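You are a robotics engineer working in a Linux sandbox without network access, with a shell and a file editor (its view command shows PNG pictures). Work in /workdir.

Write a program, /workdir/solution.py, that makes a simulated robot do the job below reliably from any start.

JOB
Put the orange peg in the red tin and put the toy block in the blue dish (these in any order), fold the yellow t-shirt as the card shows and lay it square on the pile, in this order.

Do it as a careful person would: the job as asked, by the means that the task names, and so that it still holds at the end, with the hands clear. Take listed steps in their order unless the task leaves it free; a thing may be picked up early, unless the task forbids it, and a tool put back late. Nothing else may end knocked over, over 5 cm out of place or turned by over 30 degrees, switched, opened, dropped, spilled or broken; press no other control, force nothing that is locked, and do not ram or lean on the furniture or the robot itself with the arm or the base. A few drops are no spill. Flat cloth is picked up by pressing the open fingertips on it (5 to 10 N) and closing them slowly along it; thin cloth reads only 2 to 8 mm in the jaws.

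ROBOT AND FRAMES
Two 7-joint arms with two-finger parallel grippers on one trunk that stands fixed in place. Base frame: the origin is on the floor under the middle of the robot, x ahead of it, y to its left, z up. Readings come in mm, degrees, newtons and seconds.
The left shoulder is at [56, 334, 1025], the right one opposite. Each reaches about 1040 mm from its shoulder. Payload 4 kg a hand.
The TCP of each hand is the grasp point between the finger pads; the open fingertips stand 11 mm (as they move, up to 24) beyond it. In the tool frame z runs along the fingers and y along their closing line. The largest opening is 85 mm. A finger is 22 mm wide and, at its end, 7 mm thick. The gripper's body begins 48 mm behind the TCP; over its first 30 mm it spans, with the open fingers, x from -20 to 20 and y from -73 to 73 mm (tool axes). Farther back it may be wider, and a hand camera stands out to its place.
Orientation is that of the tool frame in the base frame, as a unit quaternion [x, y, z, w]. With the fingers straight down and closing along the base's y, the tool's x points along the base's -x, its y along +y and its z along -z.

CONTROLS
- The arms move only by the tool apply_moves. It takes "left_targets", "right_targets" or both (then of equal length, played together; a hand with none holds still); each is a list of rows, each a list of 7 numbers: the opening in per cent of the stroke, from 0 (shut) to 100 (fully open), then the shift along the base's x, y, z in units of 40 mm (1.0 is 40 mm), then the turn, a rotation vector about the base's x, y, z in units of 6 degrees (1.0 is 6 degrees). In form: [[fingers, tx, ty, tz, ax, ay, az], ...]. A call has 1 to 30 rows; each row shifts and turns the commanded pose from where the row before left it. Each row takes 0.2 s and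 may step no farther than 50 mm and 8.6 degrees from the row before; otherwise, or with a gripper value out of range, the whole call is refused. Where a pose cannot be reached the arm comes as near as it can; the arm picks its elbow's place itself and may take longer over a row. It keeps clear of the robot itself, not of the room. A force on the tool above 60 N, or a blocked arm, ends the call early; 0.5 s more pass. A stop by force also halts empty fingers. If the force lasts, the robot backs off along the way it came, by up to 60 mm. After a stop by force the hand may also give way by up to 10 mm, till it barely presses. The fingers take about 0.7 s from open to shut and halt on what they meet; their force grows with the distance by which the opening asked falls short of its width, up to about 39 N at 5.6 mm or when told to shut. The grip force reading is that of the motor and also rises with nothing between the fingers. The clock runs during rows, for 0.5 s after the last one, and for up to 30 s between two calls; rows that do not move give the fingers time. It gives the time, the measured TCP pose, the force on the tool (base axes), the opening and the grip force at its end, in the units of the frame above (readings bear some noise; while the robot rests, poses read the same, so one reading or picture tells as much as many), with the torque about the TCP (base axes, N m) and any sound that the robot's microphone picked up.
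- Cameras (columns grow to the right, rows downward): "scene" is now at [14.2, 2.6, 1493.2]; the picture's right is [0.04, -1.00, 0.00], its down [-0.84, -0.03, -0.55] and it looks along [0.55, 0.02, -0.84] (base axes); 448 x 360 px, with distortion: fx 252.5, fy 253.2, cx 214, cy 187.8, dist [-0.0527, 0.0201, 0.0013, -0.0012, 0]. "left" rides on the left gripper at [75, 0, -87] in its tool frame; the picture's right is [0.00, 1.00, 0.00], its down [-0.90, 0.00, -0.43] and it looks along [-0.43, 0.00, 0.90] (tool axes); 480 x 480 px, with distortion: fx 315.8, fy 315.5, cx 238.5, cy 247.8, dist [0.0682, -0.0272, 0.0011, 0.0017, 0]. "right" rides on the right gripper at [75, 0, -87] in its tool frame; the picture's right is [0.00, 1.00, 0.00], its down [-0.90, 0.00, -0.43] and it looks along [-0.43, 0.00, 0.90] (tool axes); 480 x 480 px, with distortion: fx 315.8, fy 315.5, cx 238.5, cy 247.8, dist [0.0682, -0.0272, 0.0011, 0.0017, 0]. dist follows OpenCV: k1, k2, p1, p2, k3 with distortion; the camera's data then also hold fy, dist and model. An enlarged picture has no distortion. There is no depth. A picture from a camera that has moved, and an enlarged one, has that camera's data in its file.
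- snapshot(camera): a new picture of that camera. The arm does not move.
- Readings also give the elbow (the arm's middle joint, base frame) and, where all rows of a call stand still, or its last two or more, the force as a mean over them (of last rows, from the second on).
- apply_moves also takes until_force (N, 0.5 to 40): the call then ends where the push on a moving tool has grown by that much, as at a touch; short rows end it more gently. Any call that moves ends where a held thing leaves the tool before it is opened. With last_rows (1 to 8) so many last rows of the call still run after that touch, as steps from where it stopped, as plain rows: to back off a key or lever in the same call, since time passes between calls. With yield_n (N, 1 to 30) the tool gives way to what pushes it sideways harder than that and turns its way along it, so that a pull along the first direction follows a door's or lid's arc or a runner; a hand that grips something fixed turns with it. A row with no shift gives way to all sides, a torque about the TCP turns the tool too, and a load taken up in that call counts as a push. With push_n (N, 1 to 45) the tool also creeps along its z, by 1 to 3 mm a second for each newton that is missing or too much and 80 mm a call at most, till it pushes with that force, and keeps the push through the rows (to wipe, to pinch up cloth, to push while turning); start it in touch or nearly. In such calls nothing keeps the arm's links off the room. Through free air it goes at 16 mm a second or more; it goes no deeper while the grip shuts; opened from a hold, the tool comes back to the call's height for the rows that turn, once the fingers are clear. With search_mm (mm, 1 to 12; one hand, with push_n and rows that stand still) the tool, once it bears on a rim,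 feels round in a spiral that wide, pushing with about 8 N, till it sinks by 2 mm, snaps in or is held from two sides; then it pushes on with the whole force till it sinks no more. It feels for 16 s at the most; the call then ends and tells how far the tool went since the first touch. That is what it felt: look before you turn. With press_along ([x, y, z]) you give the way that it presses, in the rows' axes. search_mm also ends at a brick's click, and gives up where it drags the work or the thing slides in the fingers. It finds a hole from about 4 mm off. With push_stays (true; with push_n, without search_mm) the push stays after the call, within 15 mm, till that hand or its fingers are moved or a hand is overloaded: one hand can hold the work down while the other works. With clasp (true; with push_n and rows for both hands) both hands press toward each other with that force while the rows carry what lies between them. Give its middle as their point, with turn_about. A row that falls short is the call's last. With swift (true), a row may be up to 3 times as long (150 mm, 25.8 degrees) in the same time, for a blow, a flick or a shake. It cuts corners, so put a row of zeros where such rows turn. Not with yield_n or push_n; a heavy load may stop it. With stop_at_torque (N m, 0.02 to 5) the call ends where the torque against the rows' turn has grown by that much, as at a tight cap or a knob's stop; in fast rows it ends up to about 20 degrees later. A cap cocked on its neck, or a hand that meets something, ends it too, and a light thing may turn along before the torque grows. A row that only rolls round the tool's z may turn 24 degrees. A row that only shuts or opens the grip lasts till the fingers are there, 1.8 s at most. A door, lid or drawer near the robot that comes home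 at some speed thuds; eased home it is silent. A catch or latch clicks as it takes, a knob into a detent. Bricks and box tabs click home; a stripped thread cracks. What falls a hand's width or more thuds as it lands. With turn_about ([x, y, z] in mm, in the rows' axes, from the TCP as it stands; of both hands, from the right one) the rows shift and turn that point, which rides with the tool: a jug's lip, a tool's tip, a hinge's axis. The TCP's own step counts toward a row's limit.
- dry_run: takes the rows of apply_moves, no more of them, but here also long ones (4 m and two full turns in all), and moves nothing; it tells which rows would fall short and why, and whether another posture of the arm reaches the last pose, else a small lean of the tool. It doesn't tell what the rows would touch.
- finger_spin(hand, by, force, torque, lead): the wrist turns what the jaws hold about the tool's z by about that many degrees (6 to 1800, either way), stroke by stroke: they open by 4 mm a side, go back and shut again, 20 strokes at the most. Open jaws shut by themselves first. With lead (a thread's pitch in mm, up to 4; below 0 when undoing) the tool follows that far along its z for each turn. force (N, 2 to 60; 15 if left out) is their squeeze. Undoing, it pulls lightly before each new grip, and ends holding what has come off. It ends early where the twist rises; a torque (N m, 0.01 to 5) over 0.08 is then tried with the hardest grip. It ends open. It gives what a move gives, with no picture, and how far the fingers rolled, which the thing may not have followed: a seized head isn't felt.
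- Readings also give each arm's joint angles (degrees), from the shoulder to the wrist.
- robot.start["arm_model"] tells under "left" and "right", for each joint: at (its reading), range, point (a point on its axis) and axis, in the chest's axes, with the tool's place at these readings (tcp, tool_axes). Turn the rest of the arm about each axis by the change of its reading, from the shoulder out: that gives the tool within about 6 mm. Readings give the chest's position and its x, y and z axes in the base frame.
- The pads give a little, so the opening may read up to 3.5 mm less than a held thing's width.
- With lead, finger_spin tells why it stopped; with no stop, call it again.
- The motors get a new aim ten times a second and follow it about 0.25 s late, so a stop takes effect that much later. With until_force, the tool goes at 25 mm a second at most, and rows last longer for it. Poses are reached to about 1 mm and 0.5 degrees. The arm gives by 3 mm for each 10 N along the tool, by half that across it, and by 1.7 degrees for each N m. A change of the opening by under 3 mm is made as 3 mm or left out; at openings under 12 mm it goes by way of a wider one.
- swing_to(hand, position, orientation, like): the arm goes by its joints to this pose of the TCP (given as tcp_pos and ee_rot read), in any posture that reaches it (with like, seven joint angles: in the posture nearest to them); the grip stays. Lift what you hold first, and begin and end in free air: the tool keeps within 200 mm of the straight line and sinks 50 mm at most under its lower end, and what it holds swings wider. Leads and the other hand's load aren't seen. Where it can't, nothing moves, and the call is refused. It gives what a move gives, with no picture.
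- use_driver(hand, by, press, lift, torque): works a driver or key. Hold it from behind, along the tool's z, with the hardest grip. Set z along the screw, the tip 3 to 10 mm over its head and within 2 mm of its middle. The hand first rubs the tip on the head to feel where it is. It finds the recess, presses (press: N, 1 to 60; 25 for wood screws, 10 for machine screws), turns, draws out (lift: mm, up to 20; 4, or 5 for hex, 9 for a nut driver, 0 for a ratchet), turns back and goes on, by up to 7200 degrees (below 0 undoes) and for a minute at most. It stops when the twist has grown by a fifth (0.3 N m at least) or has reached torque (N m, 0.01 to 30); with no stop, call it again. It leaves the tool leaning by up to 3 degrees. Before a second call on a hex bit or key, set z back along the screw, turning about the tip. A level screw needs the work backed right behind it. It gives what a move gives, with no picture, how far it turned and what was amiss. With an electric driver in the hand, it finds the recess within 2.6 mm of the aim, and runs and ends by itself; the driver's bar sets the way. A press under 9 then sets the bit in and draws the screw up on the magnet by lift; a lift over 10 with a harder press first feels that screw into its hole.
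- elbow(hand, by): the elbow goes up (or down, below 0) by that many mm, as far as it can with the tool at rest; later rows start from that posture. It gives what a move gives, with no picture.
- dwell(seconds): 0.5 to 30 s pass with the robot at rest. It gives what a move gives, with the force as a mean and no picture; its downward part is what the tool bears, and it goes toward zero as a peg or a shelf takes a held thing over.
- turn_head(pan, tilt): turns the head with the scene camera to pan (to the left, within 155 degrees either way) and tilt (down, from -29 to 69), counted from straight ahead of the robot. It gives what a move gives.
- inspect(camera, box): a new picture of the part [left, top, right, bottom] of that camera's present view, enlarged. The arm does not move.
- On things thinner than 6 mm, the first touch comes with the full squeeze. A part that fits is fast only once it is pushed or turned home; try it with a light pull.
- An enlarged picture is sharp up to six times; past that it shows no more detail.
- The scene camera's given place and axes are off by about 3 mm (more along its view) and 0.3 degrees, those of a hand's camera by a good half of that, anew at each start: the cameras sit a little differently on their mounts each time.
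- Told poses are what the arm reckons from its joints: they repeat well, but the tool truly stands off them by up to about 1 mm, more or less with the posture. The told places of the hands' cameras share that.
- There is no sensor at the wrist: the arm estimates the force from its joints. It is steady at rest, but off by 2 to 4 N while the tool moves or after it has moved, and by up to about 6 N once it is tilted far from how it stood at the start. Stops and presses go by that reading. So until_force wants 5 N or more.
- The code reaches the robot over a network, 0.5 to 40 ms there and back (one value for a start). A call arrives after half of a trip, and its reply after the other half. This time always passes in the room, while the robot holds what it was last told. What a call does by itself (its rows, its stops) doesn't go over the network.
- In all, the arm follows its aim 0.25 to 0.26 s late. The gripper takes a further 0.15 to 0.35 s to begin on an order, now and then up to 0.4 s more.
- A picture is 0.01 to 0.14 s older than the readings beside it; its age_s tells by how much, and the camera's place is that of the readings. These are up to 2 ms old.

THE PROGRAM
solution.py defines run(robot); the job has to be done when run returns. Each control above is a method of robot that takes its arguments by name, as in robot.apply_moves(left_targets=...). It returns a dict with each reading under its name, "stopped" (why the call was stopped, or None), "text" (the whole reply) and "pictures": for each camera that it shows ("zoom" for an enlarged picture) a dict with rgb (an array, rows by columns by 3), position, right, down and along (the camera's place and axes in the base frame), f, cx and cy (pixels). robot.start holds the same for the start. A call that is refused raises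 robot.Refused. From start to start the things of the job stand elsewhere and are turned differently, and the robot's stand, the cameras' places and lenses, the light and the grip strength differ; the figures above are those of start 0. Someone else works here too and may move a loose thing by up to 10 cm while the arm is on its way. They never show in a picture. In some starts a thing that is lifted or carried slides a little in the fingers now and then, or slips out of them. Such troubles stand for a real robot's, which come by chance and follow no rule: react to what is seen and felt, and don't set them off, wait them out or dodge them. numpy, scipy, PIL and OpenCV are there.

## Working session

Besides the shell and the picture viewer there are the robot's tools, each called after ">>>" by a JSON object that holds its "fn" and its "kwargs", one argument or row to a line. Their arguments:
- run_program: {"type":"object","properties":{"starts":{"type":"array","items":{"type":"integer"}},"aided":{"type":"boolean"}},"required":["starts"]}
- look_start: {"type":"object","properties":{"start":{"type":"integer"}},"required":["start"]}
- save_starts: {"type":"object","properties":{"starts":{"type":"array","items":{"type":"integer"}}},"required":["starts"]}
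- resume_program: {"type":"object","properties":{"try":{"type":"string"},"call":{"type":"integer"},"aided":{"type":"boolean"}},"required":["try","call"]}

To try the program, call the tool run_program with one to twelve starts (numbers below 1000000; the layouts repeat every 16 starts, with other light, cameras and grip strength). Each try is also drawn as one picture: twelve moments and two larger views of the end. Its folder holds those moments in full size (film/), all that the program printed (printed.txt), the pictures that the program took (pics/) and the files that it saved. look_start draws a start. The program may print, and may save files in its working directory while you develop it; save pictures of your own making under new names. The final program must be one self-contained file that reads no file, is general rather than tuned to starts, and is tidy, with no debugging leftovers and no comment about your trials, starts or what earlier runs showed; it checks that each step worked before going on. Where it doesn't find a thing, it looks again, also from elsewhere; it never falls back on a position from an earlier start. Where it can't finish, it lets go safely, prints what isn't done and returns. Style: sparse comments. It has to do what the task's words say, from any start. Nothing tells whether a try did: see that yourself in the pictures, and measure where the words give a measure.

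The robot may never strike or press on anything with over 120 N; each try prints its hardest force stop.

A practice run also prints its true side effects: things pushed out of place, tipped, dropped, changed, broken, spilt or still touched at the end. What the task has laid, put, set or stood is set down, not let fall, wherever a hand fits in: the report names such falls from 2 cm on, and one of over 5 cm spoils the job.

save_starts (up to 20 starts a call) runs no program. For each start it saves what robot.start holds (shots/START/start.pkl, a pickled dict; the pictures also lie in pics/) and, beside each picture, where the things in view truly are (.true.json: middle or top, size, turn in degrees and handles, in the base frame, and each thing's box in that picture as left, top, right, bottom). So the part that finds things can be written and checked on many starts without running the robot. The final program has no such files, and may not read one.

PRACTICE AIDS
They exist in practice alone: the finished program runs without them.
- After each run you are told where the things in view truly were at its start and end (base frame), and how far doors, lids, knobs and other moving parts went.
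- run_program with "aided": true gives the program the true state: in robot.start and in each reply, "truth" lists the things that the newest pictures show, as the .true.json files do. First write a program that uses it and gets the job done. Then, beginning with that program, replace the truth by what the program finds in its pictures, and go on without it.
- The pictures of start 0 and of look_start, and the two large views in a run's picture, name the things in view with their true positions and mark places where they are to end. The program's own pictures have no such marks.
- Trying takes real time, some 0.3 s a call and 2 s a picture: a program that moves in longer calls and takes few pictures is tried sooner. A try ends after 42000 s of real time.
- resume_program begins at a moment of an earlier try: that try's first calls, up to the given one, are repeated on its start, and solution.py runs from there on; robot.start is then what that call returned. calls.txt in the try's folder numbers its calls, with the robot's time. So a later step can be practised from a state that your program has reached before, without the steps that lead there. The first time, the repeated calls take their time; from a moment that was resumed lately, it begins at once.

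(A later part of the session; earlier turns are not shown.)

```bash
cd /workdir && ls && wc -l parts/*.py && cat parts/a.py parts/dev.py
```

```text
dev
parts
pics
runs
shots
solution.py
start0
  185 parts/a.py
  222 parts/b.py
  135 parts/c.py
  372 parts/d.py
   25 parts/dev.py
   61 parts/e.py
 1000 total
"""Put the peg in the tin and the block in the dish, then fold the t-shirt on to the pile."""
from dataclasses import dataclass, replace

import cv2
import numpy as np
from scipy import ndimage, optimize
from scipy.spatial.transform import Rotation

SIDE = {"left": 1, "right": -1}
X, Y, Z = np.eye(3)
TABLE = 740.0
CLOTH = TABLE + 3
FINGERTIP = np.array([0, 0, 24.0])
MM_PER_PERCENT = 0.85


class Trouble(Exception):
    """A step that could not be done."""


# Geometry

def unit(v):
    return np.asarray(v, float) / np.linalg.norm(v)


def level(p, z=0.0):
    return np.array([p[0], p[1], z], float)


def across(v):
    return np.cross(Z, v)


def heading(degrees):
    return np.array([np.cos(np.radians(degrees)), np.sin(np.radians(degrees)), 0])


def bearing(v):
    return np.degrees(np.arctan2(v[1], v[0]))


def turn(axis, degrees):
    return Rotation.from_rotvec(unit(axis) * degrees, degrees=True)


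def attitude(facing, lean=0.0, tilt=0.0, toward=X):
    """Fingers down with the camera on the `facing` side, swung that way by lean and `toward` by tilt."""
    facing = unit(level(facing))
    down = Rotation.from_matrix(np.stack([facing, np.cross(-Z, facing), -Z], 1))
    return turn(np.cross(-Z, toward), tilt) * turn(np.cross(-Z, facing), lean) * down


def stretch(hand, tip, rot):
    """Distance from the shoulder to the wrist with the fingertips at tip."""
    return np.linalg.norm(tip - rot.apply([0, 0, 334]) - [56, 334 * SIDE[hand], 1025])


def least_lean(hand, tip, facing, least=0, tilt=0.0, toward=X):
    """The smallest lean with which the hand gets to tip."""
    leans = np.arange(least, 66.0)
    spans = np.array([stretch(hand, tip, attitude(facing, a, tilt, toward)) for a in leans])
    return leans[np.argmax(spans < 708)] if spans.min() < 708 else leans[spans.argmin()]


# Motion

class Rig:
    """The robot, moved by waypoints of its fingertips."""

    def __init__(self, robot):
        self.robot = robot
        self.now = robot.start
        self.gap = {hand: min(85.0, self.width(hand)) for hand in SIDE}
        self.scene = None

    def rot(self, hand):
        return Rotation.from_quat(self.now[hand + "_ee_rot"])

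    def tip(self, hand):
        return self.now[hand + "_tcp_pos"] + self.rot(hand).apply(FINGERTIP)

    def width(self, hand):
        return self.now[hand + "_gripper_width"]

    def force(self, hand):
        return np.array(self.now[hand + "_ft_force"])

    def send(self, rows, **options):
        """rows: hand -> [(opening in mm, shift, turn in degrees)]. True if they all ran."""
        targets = {hand + "_targets": [[float(min(100, gap / MM_PER_PERCENT)), *map(float, shift / 40),
                                        *map(float, spin / 6)] for gap, shift, spin in own]
                   for hand, own in rows.items()}
        self.now = self.robot.apply_moves(**targets, **options)
        self.gap.update({hand: own[-1][0] for hand, own in rows.items()})
        return not self.now["stopped"] and "out of reach" not in self.now["text"]

    def move(self, paths, step=45.0, **options):
        """paths: hand -> equally many (tip, rotation or None). True if the hands got there."""
        rows = {hand: [] for hand in paths}
        at = {hand: (self.tip(hand), self.rot(hand)) for hand in paths}
        for goals in zip(*paths.values()):
            legs = {}
            for hand, (tip, rot) in zip(paths, goals):
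                tip0, rot0 = at[hand]
                rot = rot0 if rot is None else rot
                shift = tip - rot.apply(FINGERTIP) - tip0 + rot0.apply(FINGERTIP)
                legs[hand] = shift, (rot * rot0.inv()).as_rotvec(degrees=True)
                at[hand] = tip, rot
            n = max(int(max(np.linalg.norm(shift) / step, np.linalg.norm(spin) / 8)) + 1
                    for shift, spin in legs.values())
            for hand, (shift, spin) in legs.items():
                rows[hand] += [(self.gap[hand], shift / n, spin / n)] * n
        count = len(next(iter(rows.values())))
        return all(self.send({hand: own[i:i + 30] for hand, own in rows.items()}, **options)
                   for i in range(0, count, 30))

    def go(self, paths, step=45.0):
        """Like move, for moves that have to arrive."""
        if not self.move(paths, step):
            if max(np.linalg.norm(self.tip(hand) - path[-1][0]) for hand, path in paths.items()) > 8:
                raise Trouble("an arm could not make its move")

    def shift(self, shifts, step=45.0, **options):
        return self.move({hand: [(self.tip(hand) + by, None)] for hand, by in shifts.items()}, step, **options)

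    def jaws(self, gaps, rows=1, **options):
        return self.send({hand: [(gap, np.zeros(3), np.zeros(3))] * rows for hand, gap in gaps.items()}, **options)

    def travel(self, goals, height=TABLE + 140):
        """Through free air to hand -> (tip, rotation), the camera turning by way of the far side."""
        paths = {}
        for hand, (tip, rot) in goals.items():
            here = self.tip(hand)
            start, end = level(here, max(here[2], height)), level(tip, max(tip[2], height))
            first, last = (bearing(r.apply(X)) for r in (self.rot(hand), rot))
            half = (rot * self.rot(hand).inv()).as_rotvec() / 2
            middle = Rotation.from_rotvec(half) * self.rot(hand)
            if abs(first - last) > 150:
                middle = attitude(heading((first + last) / 2))
            paths[hand] = [(within_reach(hand, start, self.rot(hand)), None),
                           (within_reach(hand, (start + end) / 2, middle), middle),
                           (within_reach(hand, end, rot), rot), (tip, rot)]
        self.go(paths)

    def park(self, *hands):
        goals = {hand: rest_pose(hand) for hand in hands or SIDE}
        goals = {hand: pose for hand, pose in goals.items() if np.linalg.norm(self.tip(hand) - pose[0]) > 15}
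        if goals:
            self.travel(goals)

    def unwind(self, hand):
        """To the resting place in the usual posture, whatever the wrist's present turn."""
        tip, rot = rest_pose(hand)
        self.shift({hand: Z * max(0, tip[2] - self.tip(hand)[2])})
        self.now = self.robot.swing_to(hand=hand, position=(tip - rot.apply(FINGERTIP)).tolist(),
                                       orientation=rot.as_quat().tolist(), like=[0, 35, -20, 90, 10, 65, -10])

    def snapshot(self, camera):
        return self.robot.snapshot(camera=camera)["pictures"][camera]

    def survey(self, middle, half):
        """An enlarged scene picture of a square of the table."""
        corners = [level(middle, z) + [dx, dy, 0] for dx in (-half, half) for dy in (-half, half)
                   for z in (TABLE, TABLE + 60)]
        pixels = project(self.scene, np.array(corners))
        size = self.scene["rgb"].shape[1::-1]
        box = np.r_[np.clip(pixels.min(0), 0, size), np.clip(pixels.max(0) + 1, 0, size)]
        return self.robot.inspect(camera="scene", box=[int(v) for v in box])["pictures"]["zoom"]


def rest_pose(hand):
    return np.array([430, 560 * SIDE[hand], TABLE + 230]), attitude(X)


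def within_reach(hand, tip, rot):
    """tip, drawn level toward or away from the shoulder as far as the arm needs."""
    for _ in range(40):
        span = stretch(hand, tip, rot)
        if 270 < span < 715:
            break
        out = unit(level(tip - rot.apply([0, 0, 334]) - [56, 334 * SIDE[hand], 0]))
        tip = tip + out * (5 if span <= 270 else -5)
    return tip


import time
np.set_printoptions(precision=2, suppress=True)
T0 = time.time()
K = dict(upto=4, flip_at=35, flip_tilt=3, flip_lean=20, flip_roll=30, flip_roll2=8, flip_pitch=18, flip_top=30, flip_c=34, flip_w=9, flip_collar=-30, flip_far=20, flip_sweep=40, flip_out=40, half=90,
         arch=0.9, seam_u=45, seam_c=25, seam_t=10, seam_h=10, seam_s=20, seam_l=4, cuff_at=21, cuff_c=21, cuff_t=0, cuff_h=10, cuff_s=18, cuff_l=0, cuff_u=0,
         hem_slant=8, hem_lean=38, hem_apart=130, hem_c=26, hem_tilt=3, hem_t=10, hem_short=12, hem_h=20, hem_s=22, hem_w=4, hem_draw=28,
         top_slant=15, top_apart=100, top_lean=36, top_c=36, top_tilt=15, top_th=8, top_push=8, top_w=2, lay_slant=15, lay_end=2, lay_touch=5, lay_h=14, lay_p=1.4, lay_s=34)
VARIANTS = {}
def setup(robot):
    k = START_OF.get(round(robot.start["pictures"]["scene"]["f"] + robot.start["pictures"]["left"]["f"] * 1000, 1))
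    K.update(VARIANTS.get("all", {})); K.update(VARIANTS.get(k, {}))
def note(rig, tag):
    n = rig.now; i = lambda v: [int(round(x)) for x in v]
    open("log.txt", "a").write(" ".join([f"{tag} t={n['t']} rt={time.time()-T0:.0f}", "STOP " + str(n["stopped"])[:100] if n["stopped"] else ""]
        + [f"| {h[0]} {i(rig.tip(h))} F{i(rig.force(h))} w{rig.width(h)}" for h in SIDE if np.linalg.norm(rig.tip(h)-rest_pose(h)[0])>15]) + "\n")
def peek(rig, *cams):
    for c in cams: rig.snapshot(c)
_send = Rig.send
def _logged(self, rows, **o):
    ok = _send(self, rows, **o)
    if not ok or "heard" in self.now["text"] or "sound" in self.now["text"]:
        note(self, "!! " + " / ".join(l[:160] for l in self.now["text"].splitlines() if any(w in l for w in ("short", "sound", "heard", "slid", "reach"))) + " q" + str([[int(a) for a in self.now[h+"_joint angles"]] for h in rows]))
    return ok
Rig.send = _logged
```

```bash
cd /workdir && cat parts/d.py parts/e.py
```

```text
# Handling cloth

@dataclass
class Pinch:
    """A hold on the cloth's edge: the jaws close along `out`, which points off the cloth."""
    edge: np.ndarray
    out: np.ndarray
    facing: np.ndarray
    lean: float
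    depth: float
    tilt: float = 0.0
    thickness: float = 3.0

    def rot(self):
        return attitude(self.facing, self.lean, self.tilt, -self.out)

    def spot(self):
        """The place that the fingers hold."""
        return level(self.edge - self.depth * self.out, TABLE + 1)

    def nib(self):
        """From the middle of the fingertips to their lowest part."""
        return self.rot().apply([-11 * min(1, self.lean / 20), 0, 0])

    def pose(self, spot):
        return spot - self.nib(), self.rot()

    def reaching(self, hand, *spots):
        """The same hold, leaning as far as the arm needs to get to these spots."""
        return replace(self, lean=max(least_lean(hand, spot + 8 * self.facing, self.facing, self.lean, self.tilt,
                                                 -self.out) for spot in spots))

    def mirrored(self, line, normal, **changes):
        """The same hold once the cloth is folded along a line."""
        def mirror(v):
            return v - 2 * (v @ normal) * normal
        return replace(self, edge=line + mirror(self.edge - line), out=mirror(self.out), facing=mirror(self.facing),
                       **changes)


def sideways(out, toward):
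    return across(out) * np.sign(across(out) @ toward)


def press(rig, hands, newtons):
    """The push to ask for, allowing for what the force reads in free air."""
    return {"push_n": newtons + float(np.clip(np.mean([rig.force(hand)[2] for hand in hands]), -1, 3)),
            "press_along": [0, 0, -1]}


def holding(rig, *hands):
    return all(rig.width(hand) > 1.1 for hand in hands)


def pinch(rig, pinches, aim, newtons):
    gaps = {hand: p.depth + 9 for hand, p in pinches.items()}

    def above(hand, height):
        p = pinches[hand]
        return p.pose(p.spot() + p.out * gaps[hand] / 2 + Z * (p.thickness + height))

    rig.jaws(gaps)
    rig.travel({hand: above(hand, 40) for hand in pinches}, TABLE + 50)
    for hand, p in pinches.items() if aim else ():
        plan = Plan(rig.snapshot(hand), p.edge, 90, TABLE + p.thickness)
        offset = edge_offset(plan, plan.shirt(), p.edge + 8 * p.facing, p.out)
        note(rig, f"offset {offset}")
        if offset is None or abs(offset) > 20:
            return False
        p.edge = p.edge + offset * p.out
    rig.go({hand: [above(hand, 18), above(hand, 2)] for hand in pinches}, 16)
    push = press(rig, pinches, newtons)
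    rig.jaws(gaps, 4, **push)
    note(rig, "down")
    # The inner finger stays where it is, so that the shirt isn't dragged.
    rig.send({hand: [(gaps[hand] * k / 5, -p.out * gaps[hand] / 10, np.zeros(3)) for k in range(4, -1, -1)]
              + [(0, np.zeros(3), np.zeros(3))] * 2 for hand, p in pinches.items()}, **push)
    note(rig, "shut")
    rig.shift({hand: Z * 10 for hand in pinches})
    return True


def take(rig, pinches, aim=True, newtons=7):
    """Pinch the cloth's edge with each hand, and again with one that comes up empty."""
    rig.travel({hand: p.pose(p.spot() + Z * 90 - 40 * level(p.rot().apply(Z))) for hand, p in pinches.items()},
               TABLE + 100)
    empty = pinches
    for _ in range(4):
        if not pinch(rig, empty, aim, newtons):
            break
        empty = {hand: p for hand, p in pinches.items() if not holding(rig, hand)}
        if not empty:
            return True
        note(rig, "MISS")
        for p in empty.values():
            p.depth += 4
    note(rig, "NOT TAKEN")
    let_go(rig, {hand: p.out for hand, p in pinches.items()}, 20)
    return False


def carry(rig, poses, step=25.0):
    """Follow a list of hand -> pose; False if the cloth got away."""
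    paths = {hand: [pose[hand] for pose in poses] for hand in poses[0]}
    try:
        rig.go(paths, step)
    except Trouble:
        if holding(rig, *paths):
            raise
    return holding(rig, *paths)


def let_go(rig, ways, sweep):
    """Open a little and brush the cloth's edge flat, each hand along its way."""
    rig.jaws({hand: min(rig.width(hand) + 11, 85) for hand in ways})
    rig.move({hand: [(rig.tip(hand) + way * sweep, None),
                     (within_reach(hand, rig.tip(hand) + way * (sweep + 8) + Z * 50, rig.rot(hand)), None)]
              for hand, way in ways.items()}, 18)


def arch(rig, pinches, ends, height):
    """Poses that carry the pinched edges over a fold, to where `ends` have them."""
    poses = [{} for _ in range(9)]
    for hand, p in pinches.items():
        q, rot = ends[hand], rig.rot(hand)
        start = level(rig.tip(hand) + p.nib(), TABLE)
        way, spin = q.spot() - start, (q.rot() * rot.inv()).as_rotvec()
        for pose, k in zip(poses, np.linspace(0.2, 1, 9)):
            rise = K["arch"] * np.linalg.norm(way) / 2 * np.sin(np.pi * k) + k * height
            tip = start + way * (1 - np.cos(np.pi * k)) / 2 + Z * rise - p.nib() - k * (q.nib() - p.nib())
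            now = Rotation.from_rotvec(spin * k) * rot
            pose[hand] = within_reach(hand, tip, now), now
    return poses


# The t-shirt

def scene_plan(rig, middle, z=CLOTH):
    rig.park()
    return Plan(rig.survey(middle, 270), middle, 330, z)


def plan_from_above(rig, middle, z, height=310):
    rig.park("left")
    return Plan(look_down(rig, "right", middle, 100, height, Y), middle, 280, z)


def outline_from_above(rig, middle, z):
    """The box round the shirt, and its points."""
    for height in (310, 400):
        plan = plan_from_above(rig, middle, z, height)
        cloth = plan.points(plan.shirt())
        if len(cloth) > 10000:
            return box_round(cloth).along(X), cloth
    raise Trouble("the t-shirt was lost from sight")


def spread_shirt(rig, middle):
    """The pose of the shirt, which has to lie open."""
    for _ in range(2):
        shirt = fit_shirt(scene_plan(rig, middle))
        note(rig, f"shirt {shirt}")
        if shirt and shirt.match > 0.82:
            return shirt
        middle = outline_from_above(rig, middle, CLOTH)[0].middle
    raise Trouble("the t-shirt does not lie open")


def turn_face_down(rig, shirt, lane, edge):
    """Hang the shirt by its sleeves and lay it back toward the robot, the collar just over the table's edge."""
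    pinches = {}
    for hand, side in SIDE.items():
        inward = unit(shirt.at(SHOULDER, side) - shirt.at(CUFF_TOP, side))
        p = Pinch(shirt.at(SHOULDER, side) - K["flip_at"] * inward, sideways(inward, shirt.axis), inward, K["flip_lean"], K["flip_c"], K["flip_tilt"])
        pinches[hand] = p.reaching(hand, p.spot() + 20 * p.out + Z * 40)
    if not take(rig, pinches):
        return
    spots = [rig.tip(hand) + p.nib() for hand, p in pinches.items()]
    half = np.linalg.norm(spots[0] - spots[1]) / 2 + K["flip_w"]
    drop = np.mean([(spot - shirt.hem) @ shirt.axis for spot in spots])
    near = edge + K["flip_collar"] + COLLAR[0] - drop
    far, top = near + drop + K["flip_far"], drop + K["flip_top"]

    def both(x, height, lean=K["flip_roll"], tilt=0):
        while True:
            rots = {hand: attitude(-side * Y, lean, tilt) for hand, side in SIDE.items()}
            poses = {hand: ([x, lane + side * half, TABLE + height] + rots[hand].apply([10, 0, 0]), rots[hand])
                     for hand, side in SIDE.items()}
            if tilt > 60 or max(stretch(hand, *poses[hand]) for hand in SIDE) < 708:
                return poses
            tilt += 1

    r, e = K["flip_roll"], K["flip_roll2"]
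    if carry(rig, [{hand: (rig.tip(hand) - 15 * X + 55 * Z, None) for hand in SIDE}, both(min(far - 70, 680), 235),
                   both(far - 40, top), both(far, top)], 35):
        peek(rig, "left")
        carry(rig, [both(far - 15, top - 18), both(far - 74, drop - 55), both(far - 148, drop - 125, (2 * r + e) / 3),
                    both(near + 65, 66, (r + 2 * e) / 3), both(near + 15, 18, e, K["flip_pitch"] / 4), both(near, 8, e, K["flip_pitch"])], 49)
    peek(rig, "left")
    note(rig, "low")
    set_free(rig, {hand: heading(180 - side * K["flip_out"]) for hand, side in SIDE.items()}, K["flip_sweep"])
    rig.shift({hand: 60 * X + 60 * Z for hand in SIDE})


def set_free(rig, ways, sweep):
    let_go(rig, ways, sweep)


def beside(plan, shirt, side):
    """The cloth's points in the shirt's own measures: from the hem, and out to one side."""
    return (plan.points(plan.shirt()) - shirt.hem) @ np.stack([shirt.axis, shirt.out(side)], 1)


def cuff_pinch(shirt, side, own):
    """A pinch near the tip of a sleeve that lies beside the shirt."""
    own = own[own[:, 0] > 170]
    tip, low = (own[np.argmax(own @ way)] for way in ((0.28, 0.96), (-0.5, 0.87)))
    way = unit(CUFF_LOW - CUFF_TOP + 2 * (low - tip))
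    edge = tip + way * (K["cuff_at"] if own[:, 1].max() > CUFF_TOP[1] - 25 else 12)
    axes = np.stack([shirt.axis, shirt.out(side)])
    return Pinch(shirt.hem + edge @ axes, sideways(way @ axes, axes[1]), way @ axes, 0, K["cuff_c"])


def fold_side(rig, shirt, side, half):
    """Fold one side in, first near the hem and then by the cuff."""
    hand, out, middle = "left" if side > 0 else "right", shirt.out(side), shirt.at((200, 0))
    line, error, flat = shirt.hem + half * out, np.zeros(3), None
    for _ in range(6):
        own = beside(scene_plan(rig, middle), shirt, side)
        flat = flat or cuff_pinch(shirt, side, own)
        seam = own[np.abs(own[:, 0] - K["seam_u"]) < 8, 1].max(initial=0)
        note(rig, f"side {seam:.0f} {own[own[:, 0] > 170, 1].max():.0f}")
        if seam > half + 30:
            seen = shirt.hem + K["seam_u"] * shirt.axis + seam * out
            p = Pinch(seen, out, sideways(out, X), 0, K["seam_c"])
            q = p.mirrored(line, out, tilt=K["seam_t"])
            p.lean = max(p.reaching(hand, p.spot() + Z * 40).lean, q.reaching(hand, q.spot() + 15 * q.out + Z * 20).lean)
            if take(rig, {hand: p}):
                error = p.edge - seen
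                q = p.mirrored(line + error + K["seam_l"] * out, out, tilt=K["seam_t"])
                carry(rig, arch(rig, {hand: p}, {hand: q}, K["seam_h"]))
                let_go(rig, {hand: q.out}, K["seam_s"])
        elif own[own[:, 0] > 170, 1].max(initial=0) > half + 40:
            p = cuff_pinch(shirt, side, own)
            p.edge = p.edge + error
            if take(rig, {hand: p}):
                q = flat.mirrored(line + K["cuff_l"] * out, out, depth=p.depth, tilt=K["cuff_t"])
                q.edge = q.edge + error + K["cuff_u"] * shirt.axis
                carry(rig, arch(rig, {hand: p}, {hand: q}, K["cuff_h"] + 5 * (side < 0)))
                let_go(rig, {hand: q.out}, K["cuff_s"])
        else:
            return
    raise Trouble("a side of the t-shirt could not be folded in")


def end_pinches(box, cloth, end, apart, slant, **style):
    """Two pinches on one end (1 far, -1 near) of the folded shirt."""
    pinches = {}
    for hand, side in SIDE.items():
        way, aside = box.axis * end, across(box.axis) * side
        own = (cloth - box.middle) @ np.stack([way, aside], 1)
        ends = own[own[:, 0] > box.length / 2 - 60, 1]
        v = (ends.min() + ends.max()) / 2 + min(apart, np.ptp(ends) - 45) / 2
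        u = own[np.abs(own[:, 1] - v + 6) < 12, 0].max()
        out = way * np.cos(np.radians(slant)) + aside * np.sin(np.radians(slant))
        p = Pinch(box.middle + u * way + v * aside, out, sideways(out, -aside), **style)
        p.edge = p.edge + p.depth * (out @ aside) * aside
        pinches[hand] = p
    return pinches


def collar_end(rig, near, axis):
    """How far along axis the cloth begins, as the hands see it just above the collar."""
    ends = []
    for hand in SIDE:
        plan = Plan(rig.snapshot(hand), near, 90)
        along = plan.points(morph(plan.mask("shirt"), cv2.MORPH_OPEN, 2)) @ axis
        if len(along) > 1000:
            ends.append(np.sort(along)[15])
    note(rig, f"collar {ends} was {near @ axis}")
    return np.mean(ends) if ends else near @ axis


def fold_hem(rig, box, cloth, edge):
    """Draw the collar on to the table and bring the hem up to it."""
    for slant in range(K["hem_slant"], 40, 2):
        pinches = end_pinches(box, cloth, 1, K["hem_apart"], slant, lean=K["hem_lean"], depth=K["hem_c"], tilt=K["hem_tilt"], thickness=6)
        if all(stretch(hand, *p.pose(p.spot() + p.out * 18 + Z * 45)) < 708 for hand, p in pinches.items()):
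            break
    if not take(rig, pinches, False):
        return
    near = box.middle - box.axis * box.length / 2
    draw = box.axis * max(0, edge + K["hem_draw"] - (near[0] + box.length - COLLAR[0]))
    ends = {}
    for hand, p in pinches.items():
        ends[hand] = q = p.mirrored(box.middle + (K["hem_short"] + 20) / 2 * box.axis, box.axis, tilt=K["hem_t"])
        q.edge = q.edge + draw + across(box.axis) * SIDE[hand] * K["hem_w"]
    note(rig, f"slant {slant} draw {draw}")
    if (carry(rig, [{hand: (rig.tip(hand) + draw + Z * 10, turn(-Y, draw[0] / 4) * rig.rot(hand)) for hand in SIDE}], 15)
            and carry(rig, arch(rig, pinches, ends, K["hem_h"] + 8))):
        goal = collar_end(rig, near + draw, box.axis) + K["hem_short"] + 12
        rest = np.clip(np.mean([q.edge for q in ends.values()], 0) @ box.axis - goal, -10, 40)
        rig.shift({hand: -rest * box.axis - Z * 8 for hand in SIDE}, 10)
        note(rig, f"over {rest}")
    let_go(rig, {hand: q.out for hand, q in ends.items()}, K["hem_s"])


def left_behind(rig, pinches):
    """True if cloth still lies where it was pinched."""
    middle = np.mean([p.edge for p in pinches.values()], 0)
    plan = Plan(rig.survey(middle, 110), middle, 110)
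    cloth = plan.points(morph(plan.mask("shirt"), cv2.MORPH_OPEN, 2))
    counts = [np.count_nonzero(Box(p.edge - 5 * p.out, p.out, 40, 40).distance(cloth) == 0) for p in pinches.values()]
    note(rig, f"behind {counts}")
    return max(counts) > 300


def turn_on_to_pile(rig, box, cloth, pile, deeper):
    """Hang the folded shirt by its shoulders and lay it on the pile, away from the robot; True once it is there."""
    pinches = end_pinches(box, cloth, -1, K["top_apart"], K["top_slant"], lean=K["top_lean"], depth=K["top_c"] + deeper, tilt=K["top_tilt"], thickness=K["top_th"])
    if not take(rig, pinches, False, K["top_push"]):
        return False
    grips = {hand: rig.tip(hand) + p.nib() - box.middle for hand, p in pinches.items()}
    drop = box.length / 2 - np.mean([grip @ box.axis for grip in grips.values()])
    fold, top = box.middle + box.axis * box.length / 2, pile.middle[2]
    goal = pile.middle + pile.axis * (K["lay_end"] - box.length / 2)

    def both(base, axis, forward, z, k):
        """The hands `forward` of the fold's place `base`, k of the way through their turn."""
        poses = {}
        for hand, p in pinches.items():
            facing = heading(bearing(axis) - SIDE[hand] * (90 + K["top_slant"] * (1 - k) - K["lay_slant"] * k))
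            spot = level(base + forward * axis + (grips[hand] @ across(box.axis) + SIDE[hand] * K["top_w"] * k) * across(axis), z)
            q = replace(p, facing=facing, out=sideways(facing, -axis), tilt=p.tilt * max(0, 1 - 1.5 * k))
            poses[hand] = q.reaching(hand, spot + Z * 8).pose(spot)
        return poses

    def raised(degrees):
        a = np.radians(degrees)
        return both(fold, box.axis, -drop * np.cos(a), TABLE + 5 + 0.95 * drop * np.sin(a), degrees / 180)

    if not carry(rig, [raised(15), raised(30)]) or left_behind(rig, pinches):
        rig.go({hand: [raised(15)[hand], raised(3)[hand]] for hand in SIDE}, 20)
        let_go(rig, {hand: p.out for hand, p in pinches.items()}, 30)
        note(rig, "PUT BACK")
        return False
    high = top + drop + 25
    if carry(rig, [raised(50), raised(75), both(fold, box.axis, -30, high, 0.7), both(goal, pile.axis, K["lay_touch"], high, 0.8)]):
        note(rig, "hang")
        rig.survey(pile.middle + Z * 100, 200)
        carry(rig, [both(goal, pile.axis, K["lay_touch"] + k * (drop - K["lay_touch"]),
                         top + K["lay_h"] * k + (drop - 3) * (1 - k ** K["lay_p"]), 0.8 + 0.2 * k) for k in np.linspace(0, 1, 9)])
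    note(rig, "laid")
    let_go(rig, {hand: sideways(rig.rot(hand).apply(Z), pile.axis) for hand in SIDE}, K["lay_s"])
    return True


def measure_pile(rig, pile):
    """The top of the pile, its height from two views."""
    views = [look_down(rig, "right", pile.middle + Y * y, 100, 330, X) for y in (70, -70)]
    z = TABLE + 60
    for _ in range(2):
        boxes = [find_pile(view, pile.middle, 200, z) for view in views]
        if None in boxes:
            raise Trouble("the pile was not found")
        base = views[0]["position"][1] - views[1]["position"][1]
        gap = (boxes[0].middle - boxes[1].middle)[1]
        z = views[0]["position"][2] - (views[0]["position"][2] - z) * base / (base - gap)
    # The outline is that of the top shirt's rounded edge, half way up its thickness.
    return Box(level((boxes[0].middle + boxes[1].middle) / 2, z + 12), unit(boxes[0].axis + boxes[1].axis),
               boxes[0].length + 7, boxes[0].width + 7)


def search_pile(rig):
    return search(rig, lambda *view: find_pile(*view, TABLE + 60), "pile", (-1, 1, 0))


def fold_shirt(rig, pile, tin):
    shirt = spread_shirt(rig, np.array([630, 40, TABLE]))
    edge = table_edge(rig.survey(shirt.hem, 250), shirt.hem)
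    lane = max(pile.corners()[:, 1].max() + 262, min(0, tin.corners()[:, 1].min() - 245))
    note(rig, f"edge {edge} lane {lane}")
    middle = np.array([edge + 190, lane, TABLE])
    for _ in range(3):
        if shirt.face_up:
            turn_face_down(rig, shirt, lane, edge)
            shirt = spread_shirt(rig, middle)
    if shirt.face_up:
        raise Trouble("the t-shirt could not be turned face down")
    if K["upto"] < 2: return
    for side in SIDE.values():
        fold_side(rig, shirt, side, K["half"])
    if K["upto"] < 3: return
    box, cloth = outline_from_above(rig, shirt.at((200, 0)), TABLE + 6)
    note(rig, f"strip {box}")
    for _ in range(3):
        if box.length > 260:
            fold_hem(rig, box, cloth, edge)
            box, cloth = outline_from_above(rig, middle - 60 * X, TABLE + 8)
            note(rig, f"bundle {box}")
    if box.length > 260:
        raise Trouble("the hem could not be brought up to the collar")
    if K["upto"] < 4: return
    pile = measure_pile(rig, search_pile(rig))
    note(rig, f"pile {pile}")
    for deeper in (0, 6, 12):
        if turn_on_to_pile(rig, box, cloth, pile, deeper):
            break
        box, cloth = outline_from_above(rig, box.middle, TABLE + 8)
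    else:
        raise Trouble("the folded t-shirt could not be lifted")
    rig.park()
    rig.survey(pile.middle, 140)
    note(rig, f"end {outline_from_above(rig, pile.middle, pile.middle[2] + 12)[0]}")


def run(robot):
    rig = Rig(robot)
    setup(robot)
    try:
        rig.now = robot.turn_head(pan=0, tilt=50)
        rig.scene = rig.snapshot("scene")
        for hand in SIDE:
            rig.unwind(hand)
        pile = search_pile(rig)
        tin = stow(rig, PEG, TIN, 1, pile)
        stow(rig, BLOCK, DISH, -1, pile)
        fold_shirt(rig, pile, tin)
        rig.park()
    except Trouble as trouble:
        note(rig, f"TROUBLE {trouble}")
        print(trouble)
```

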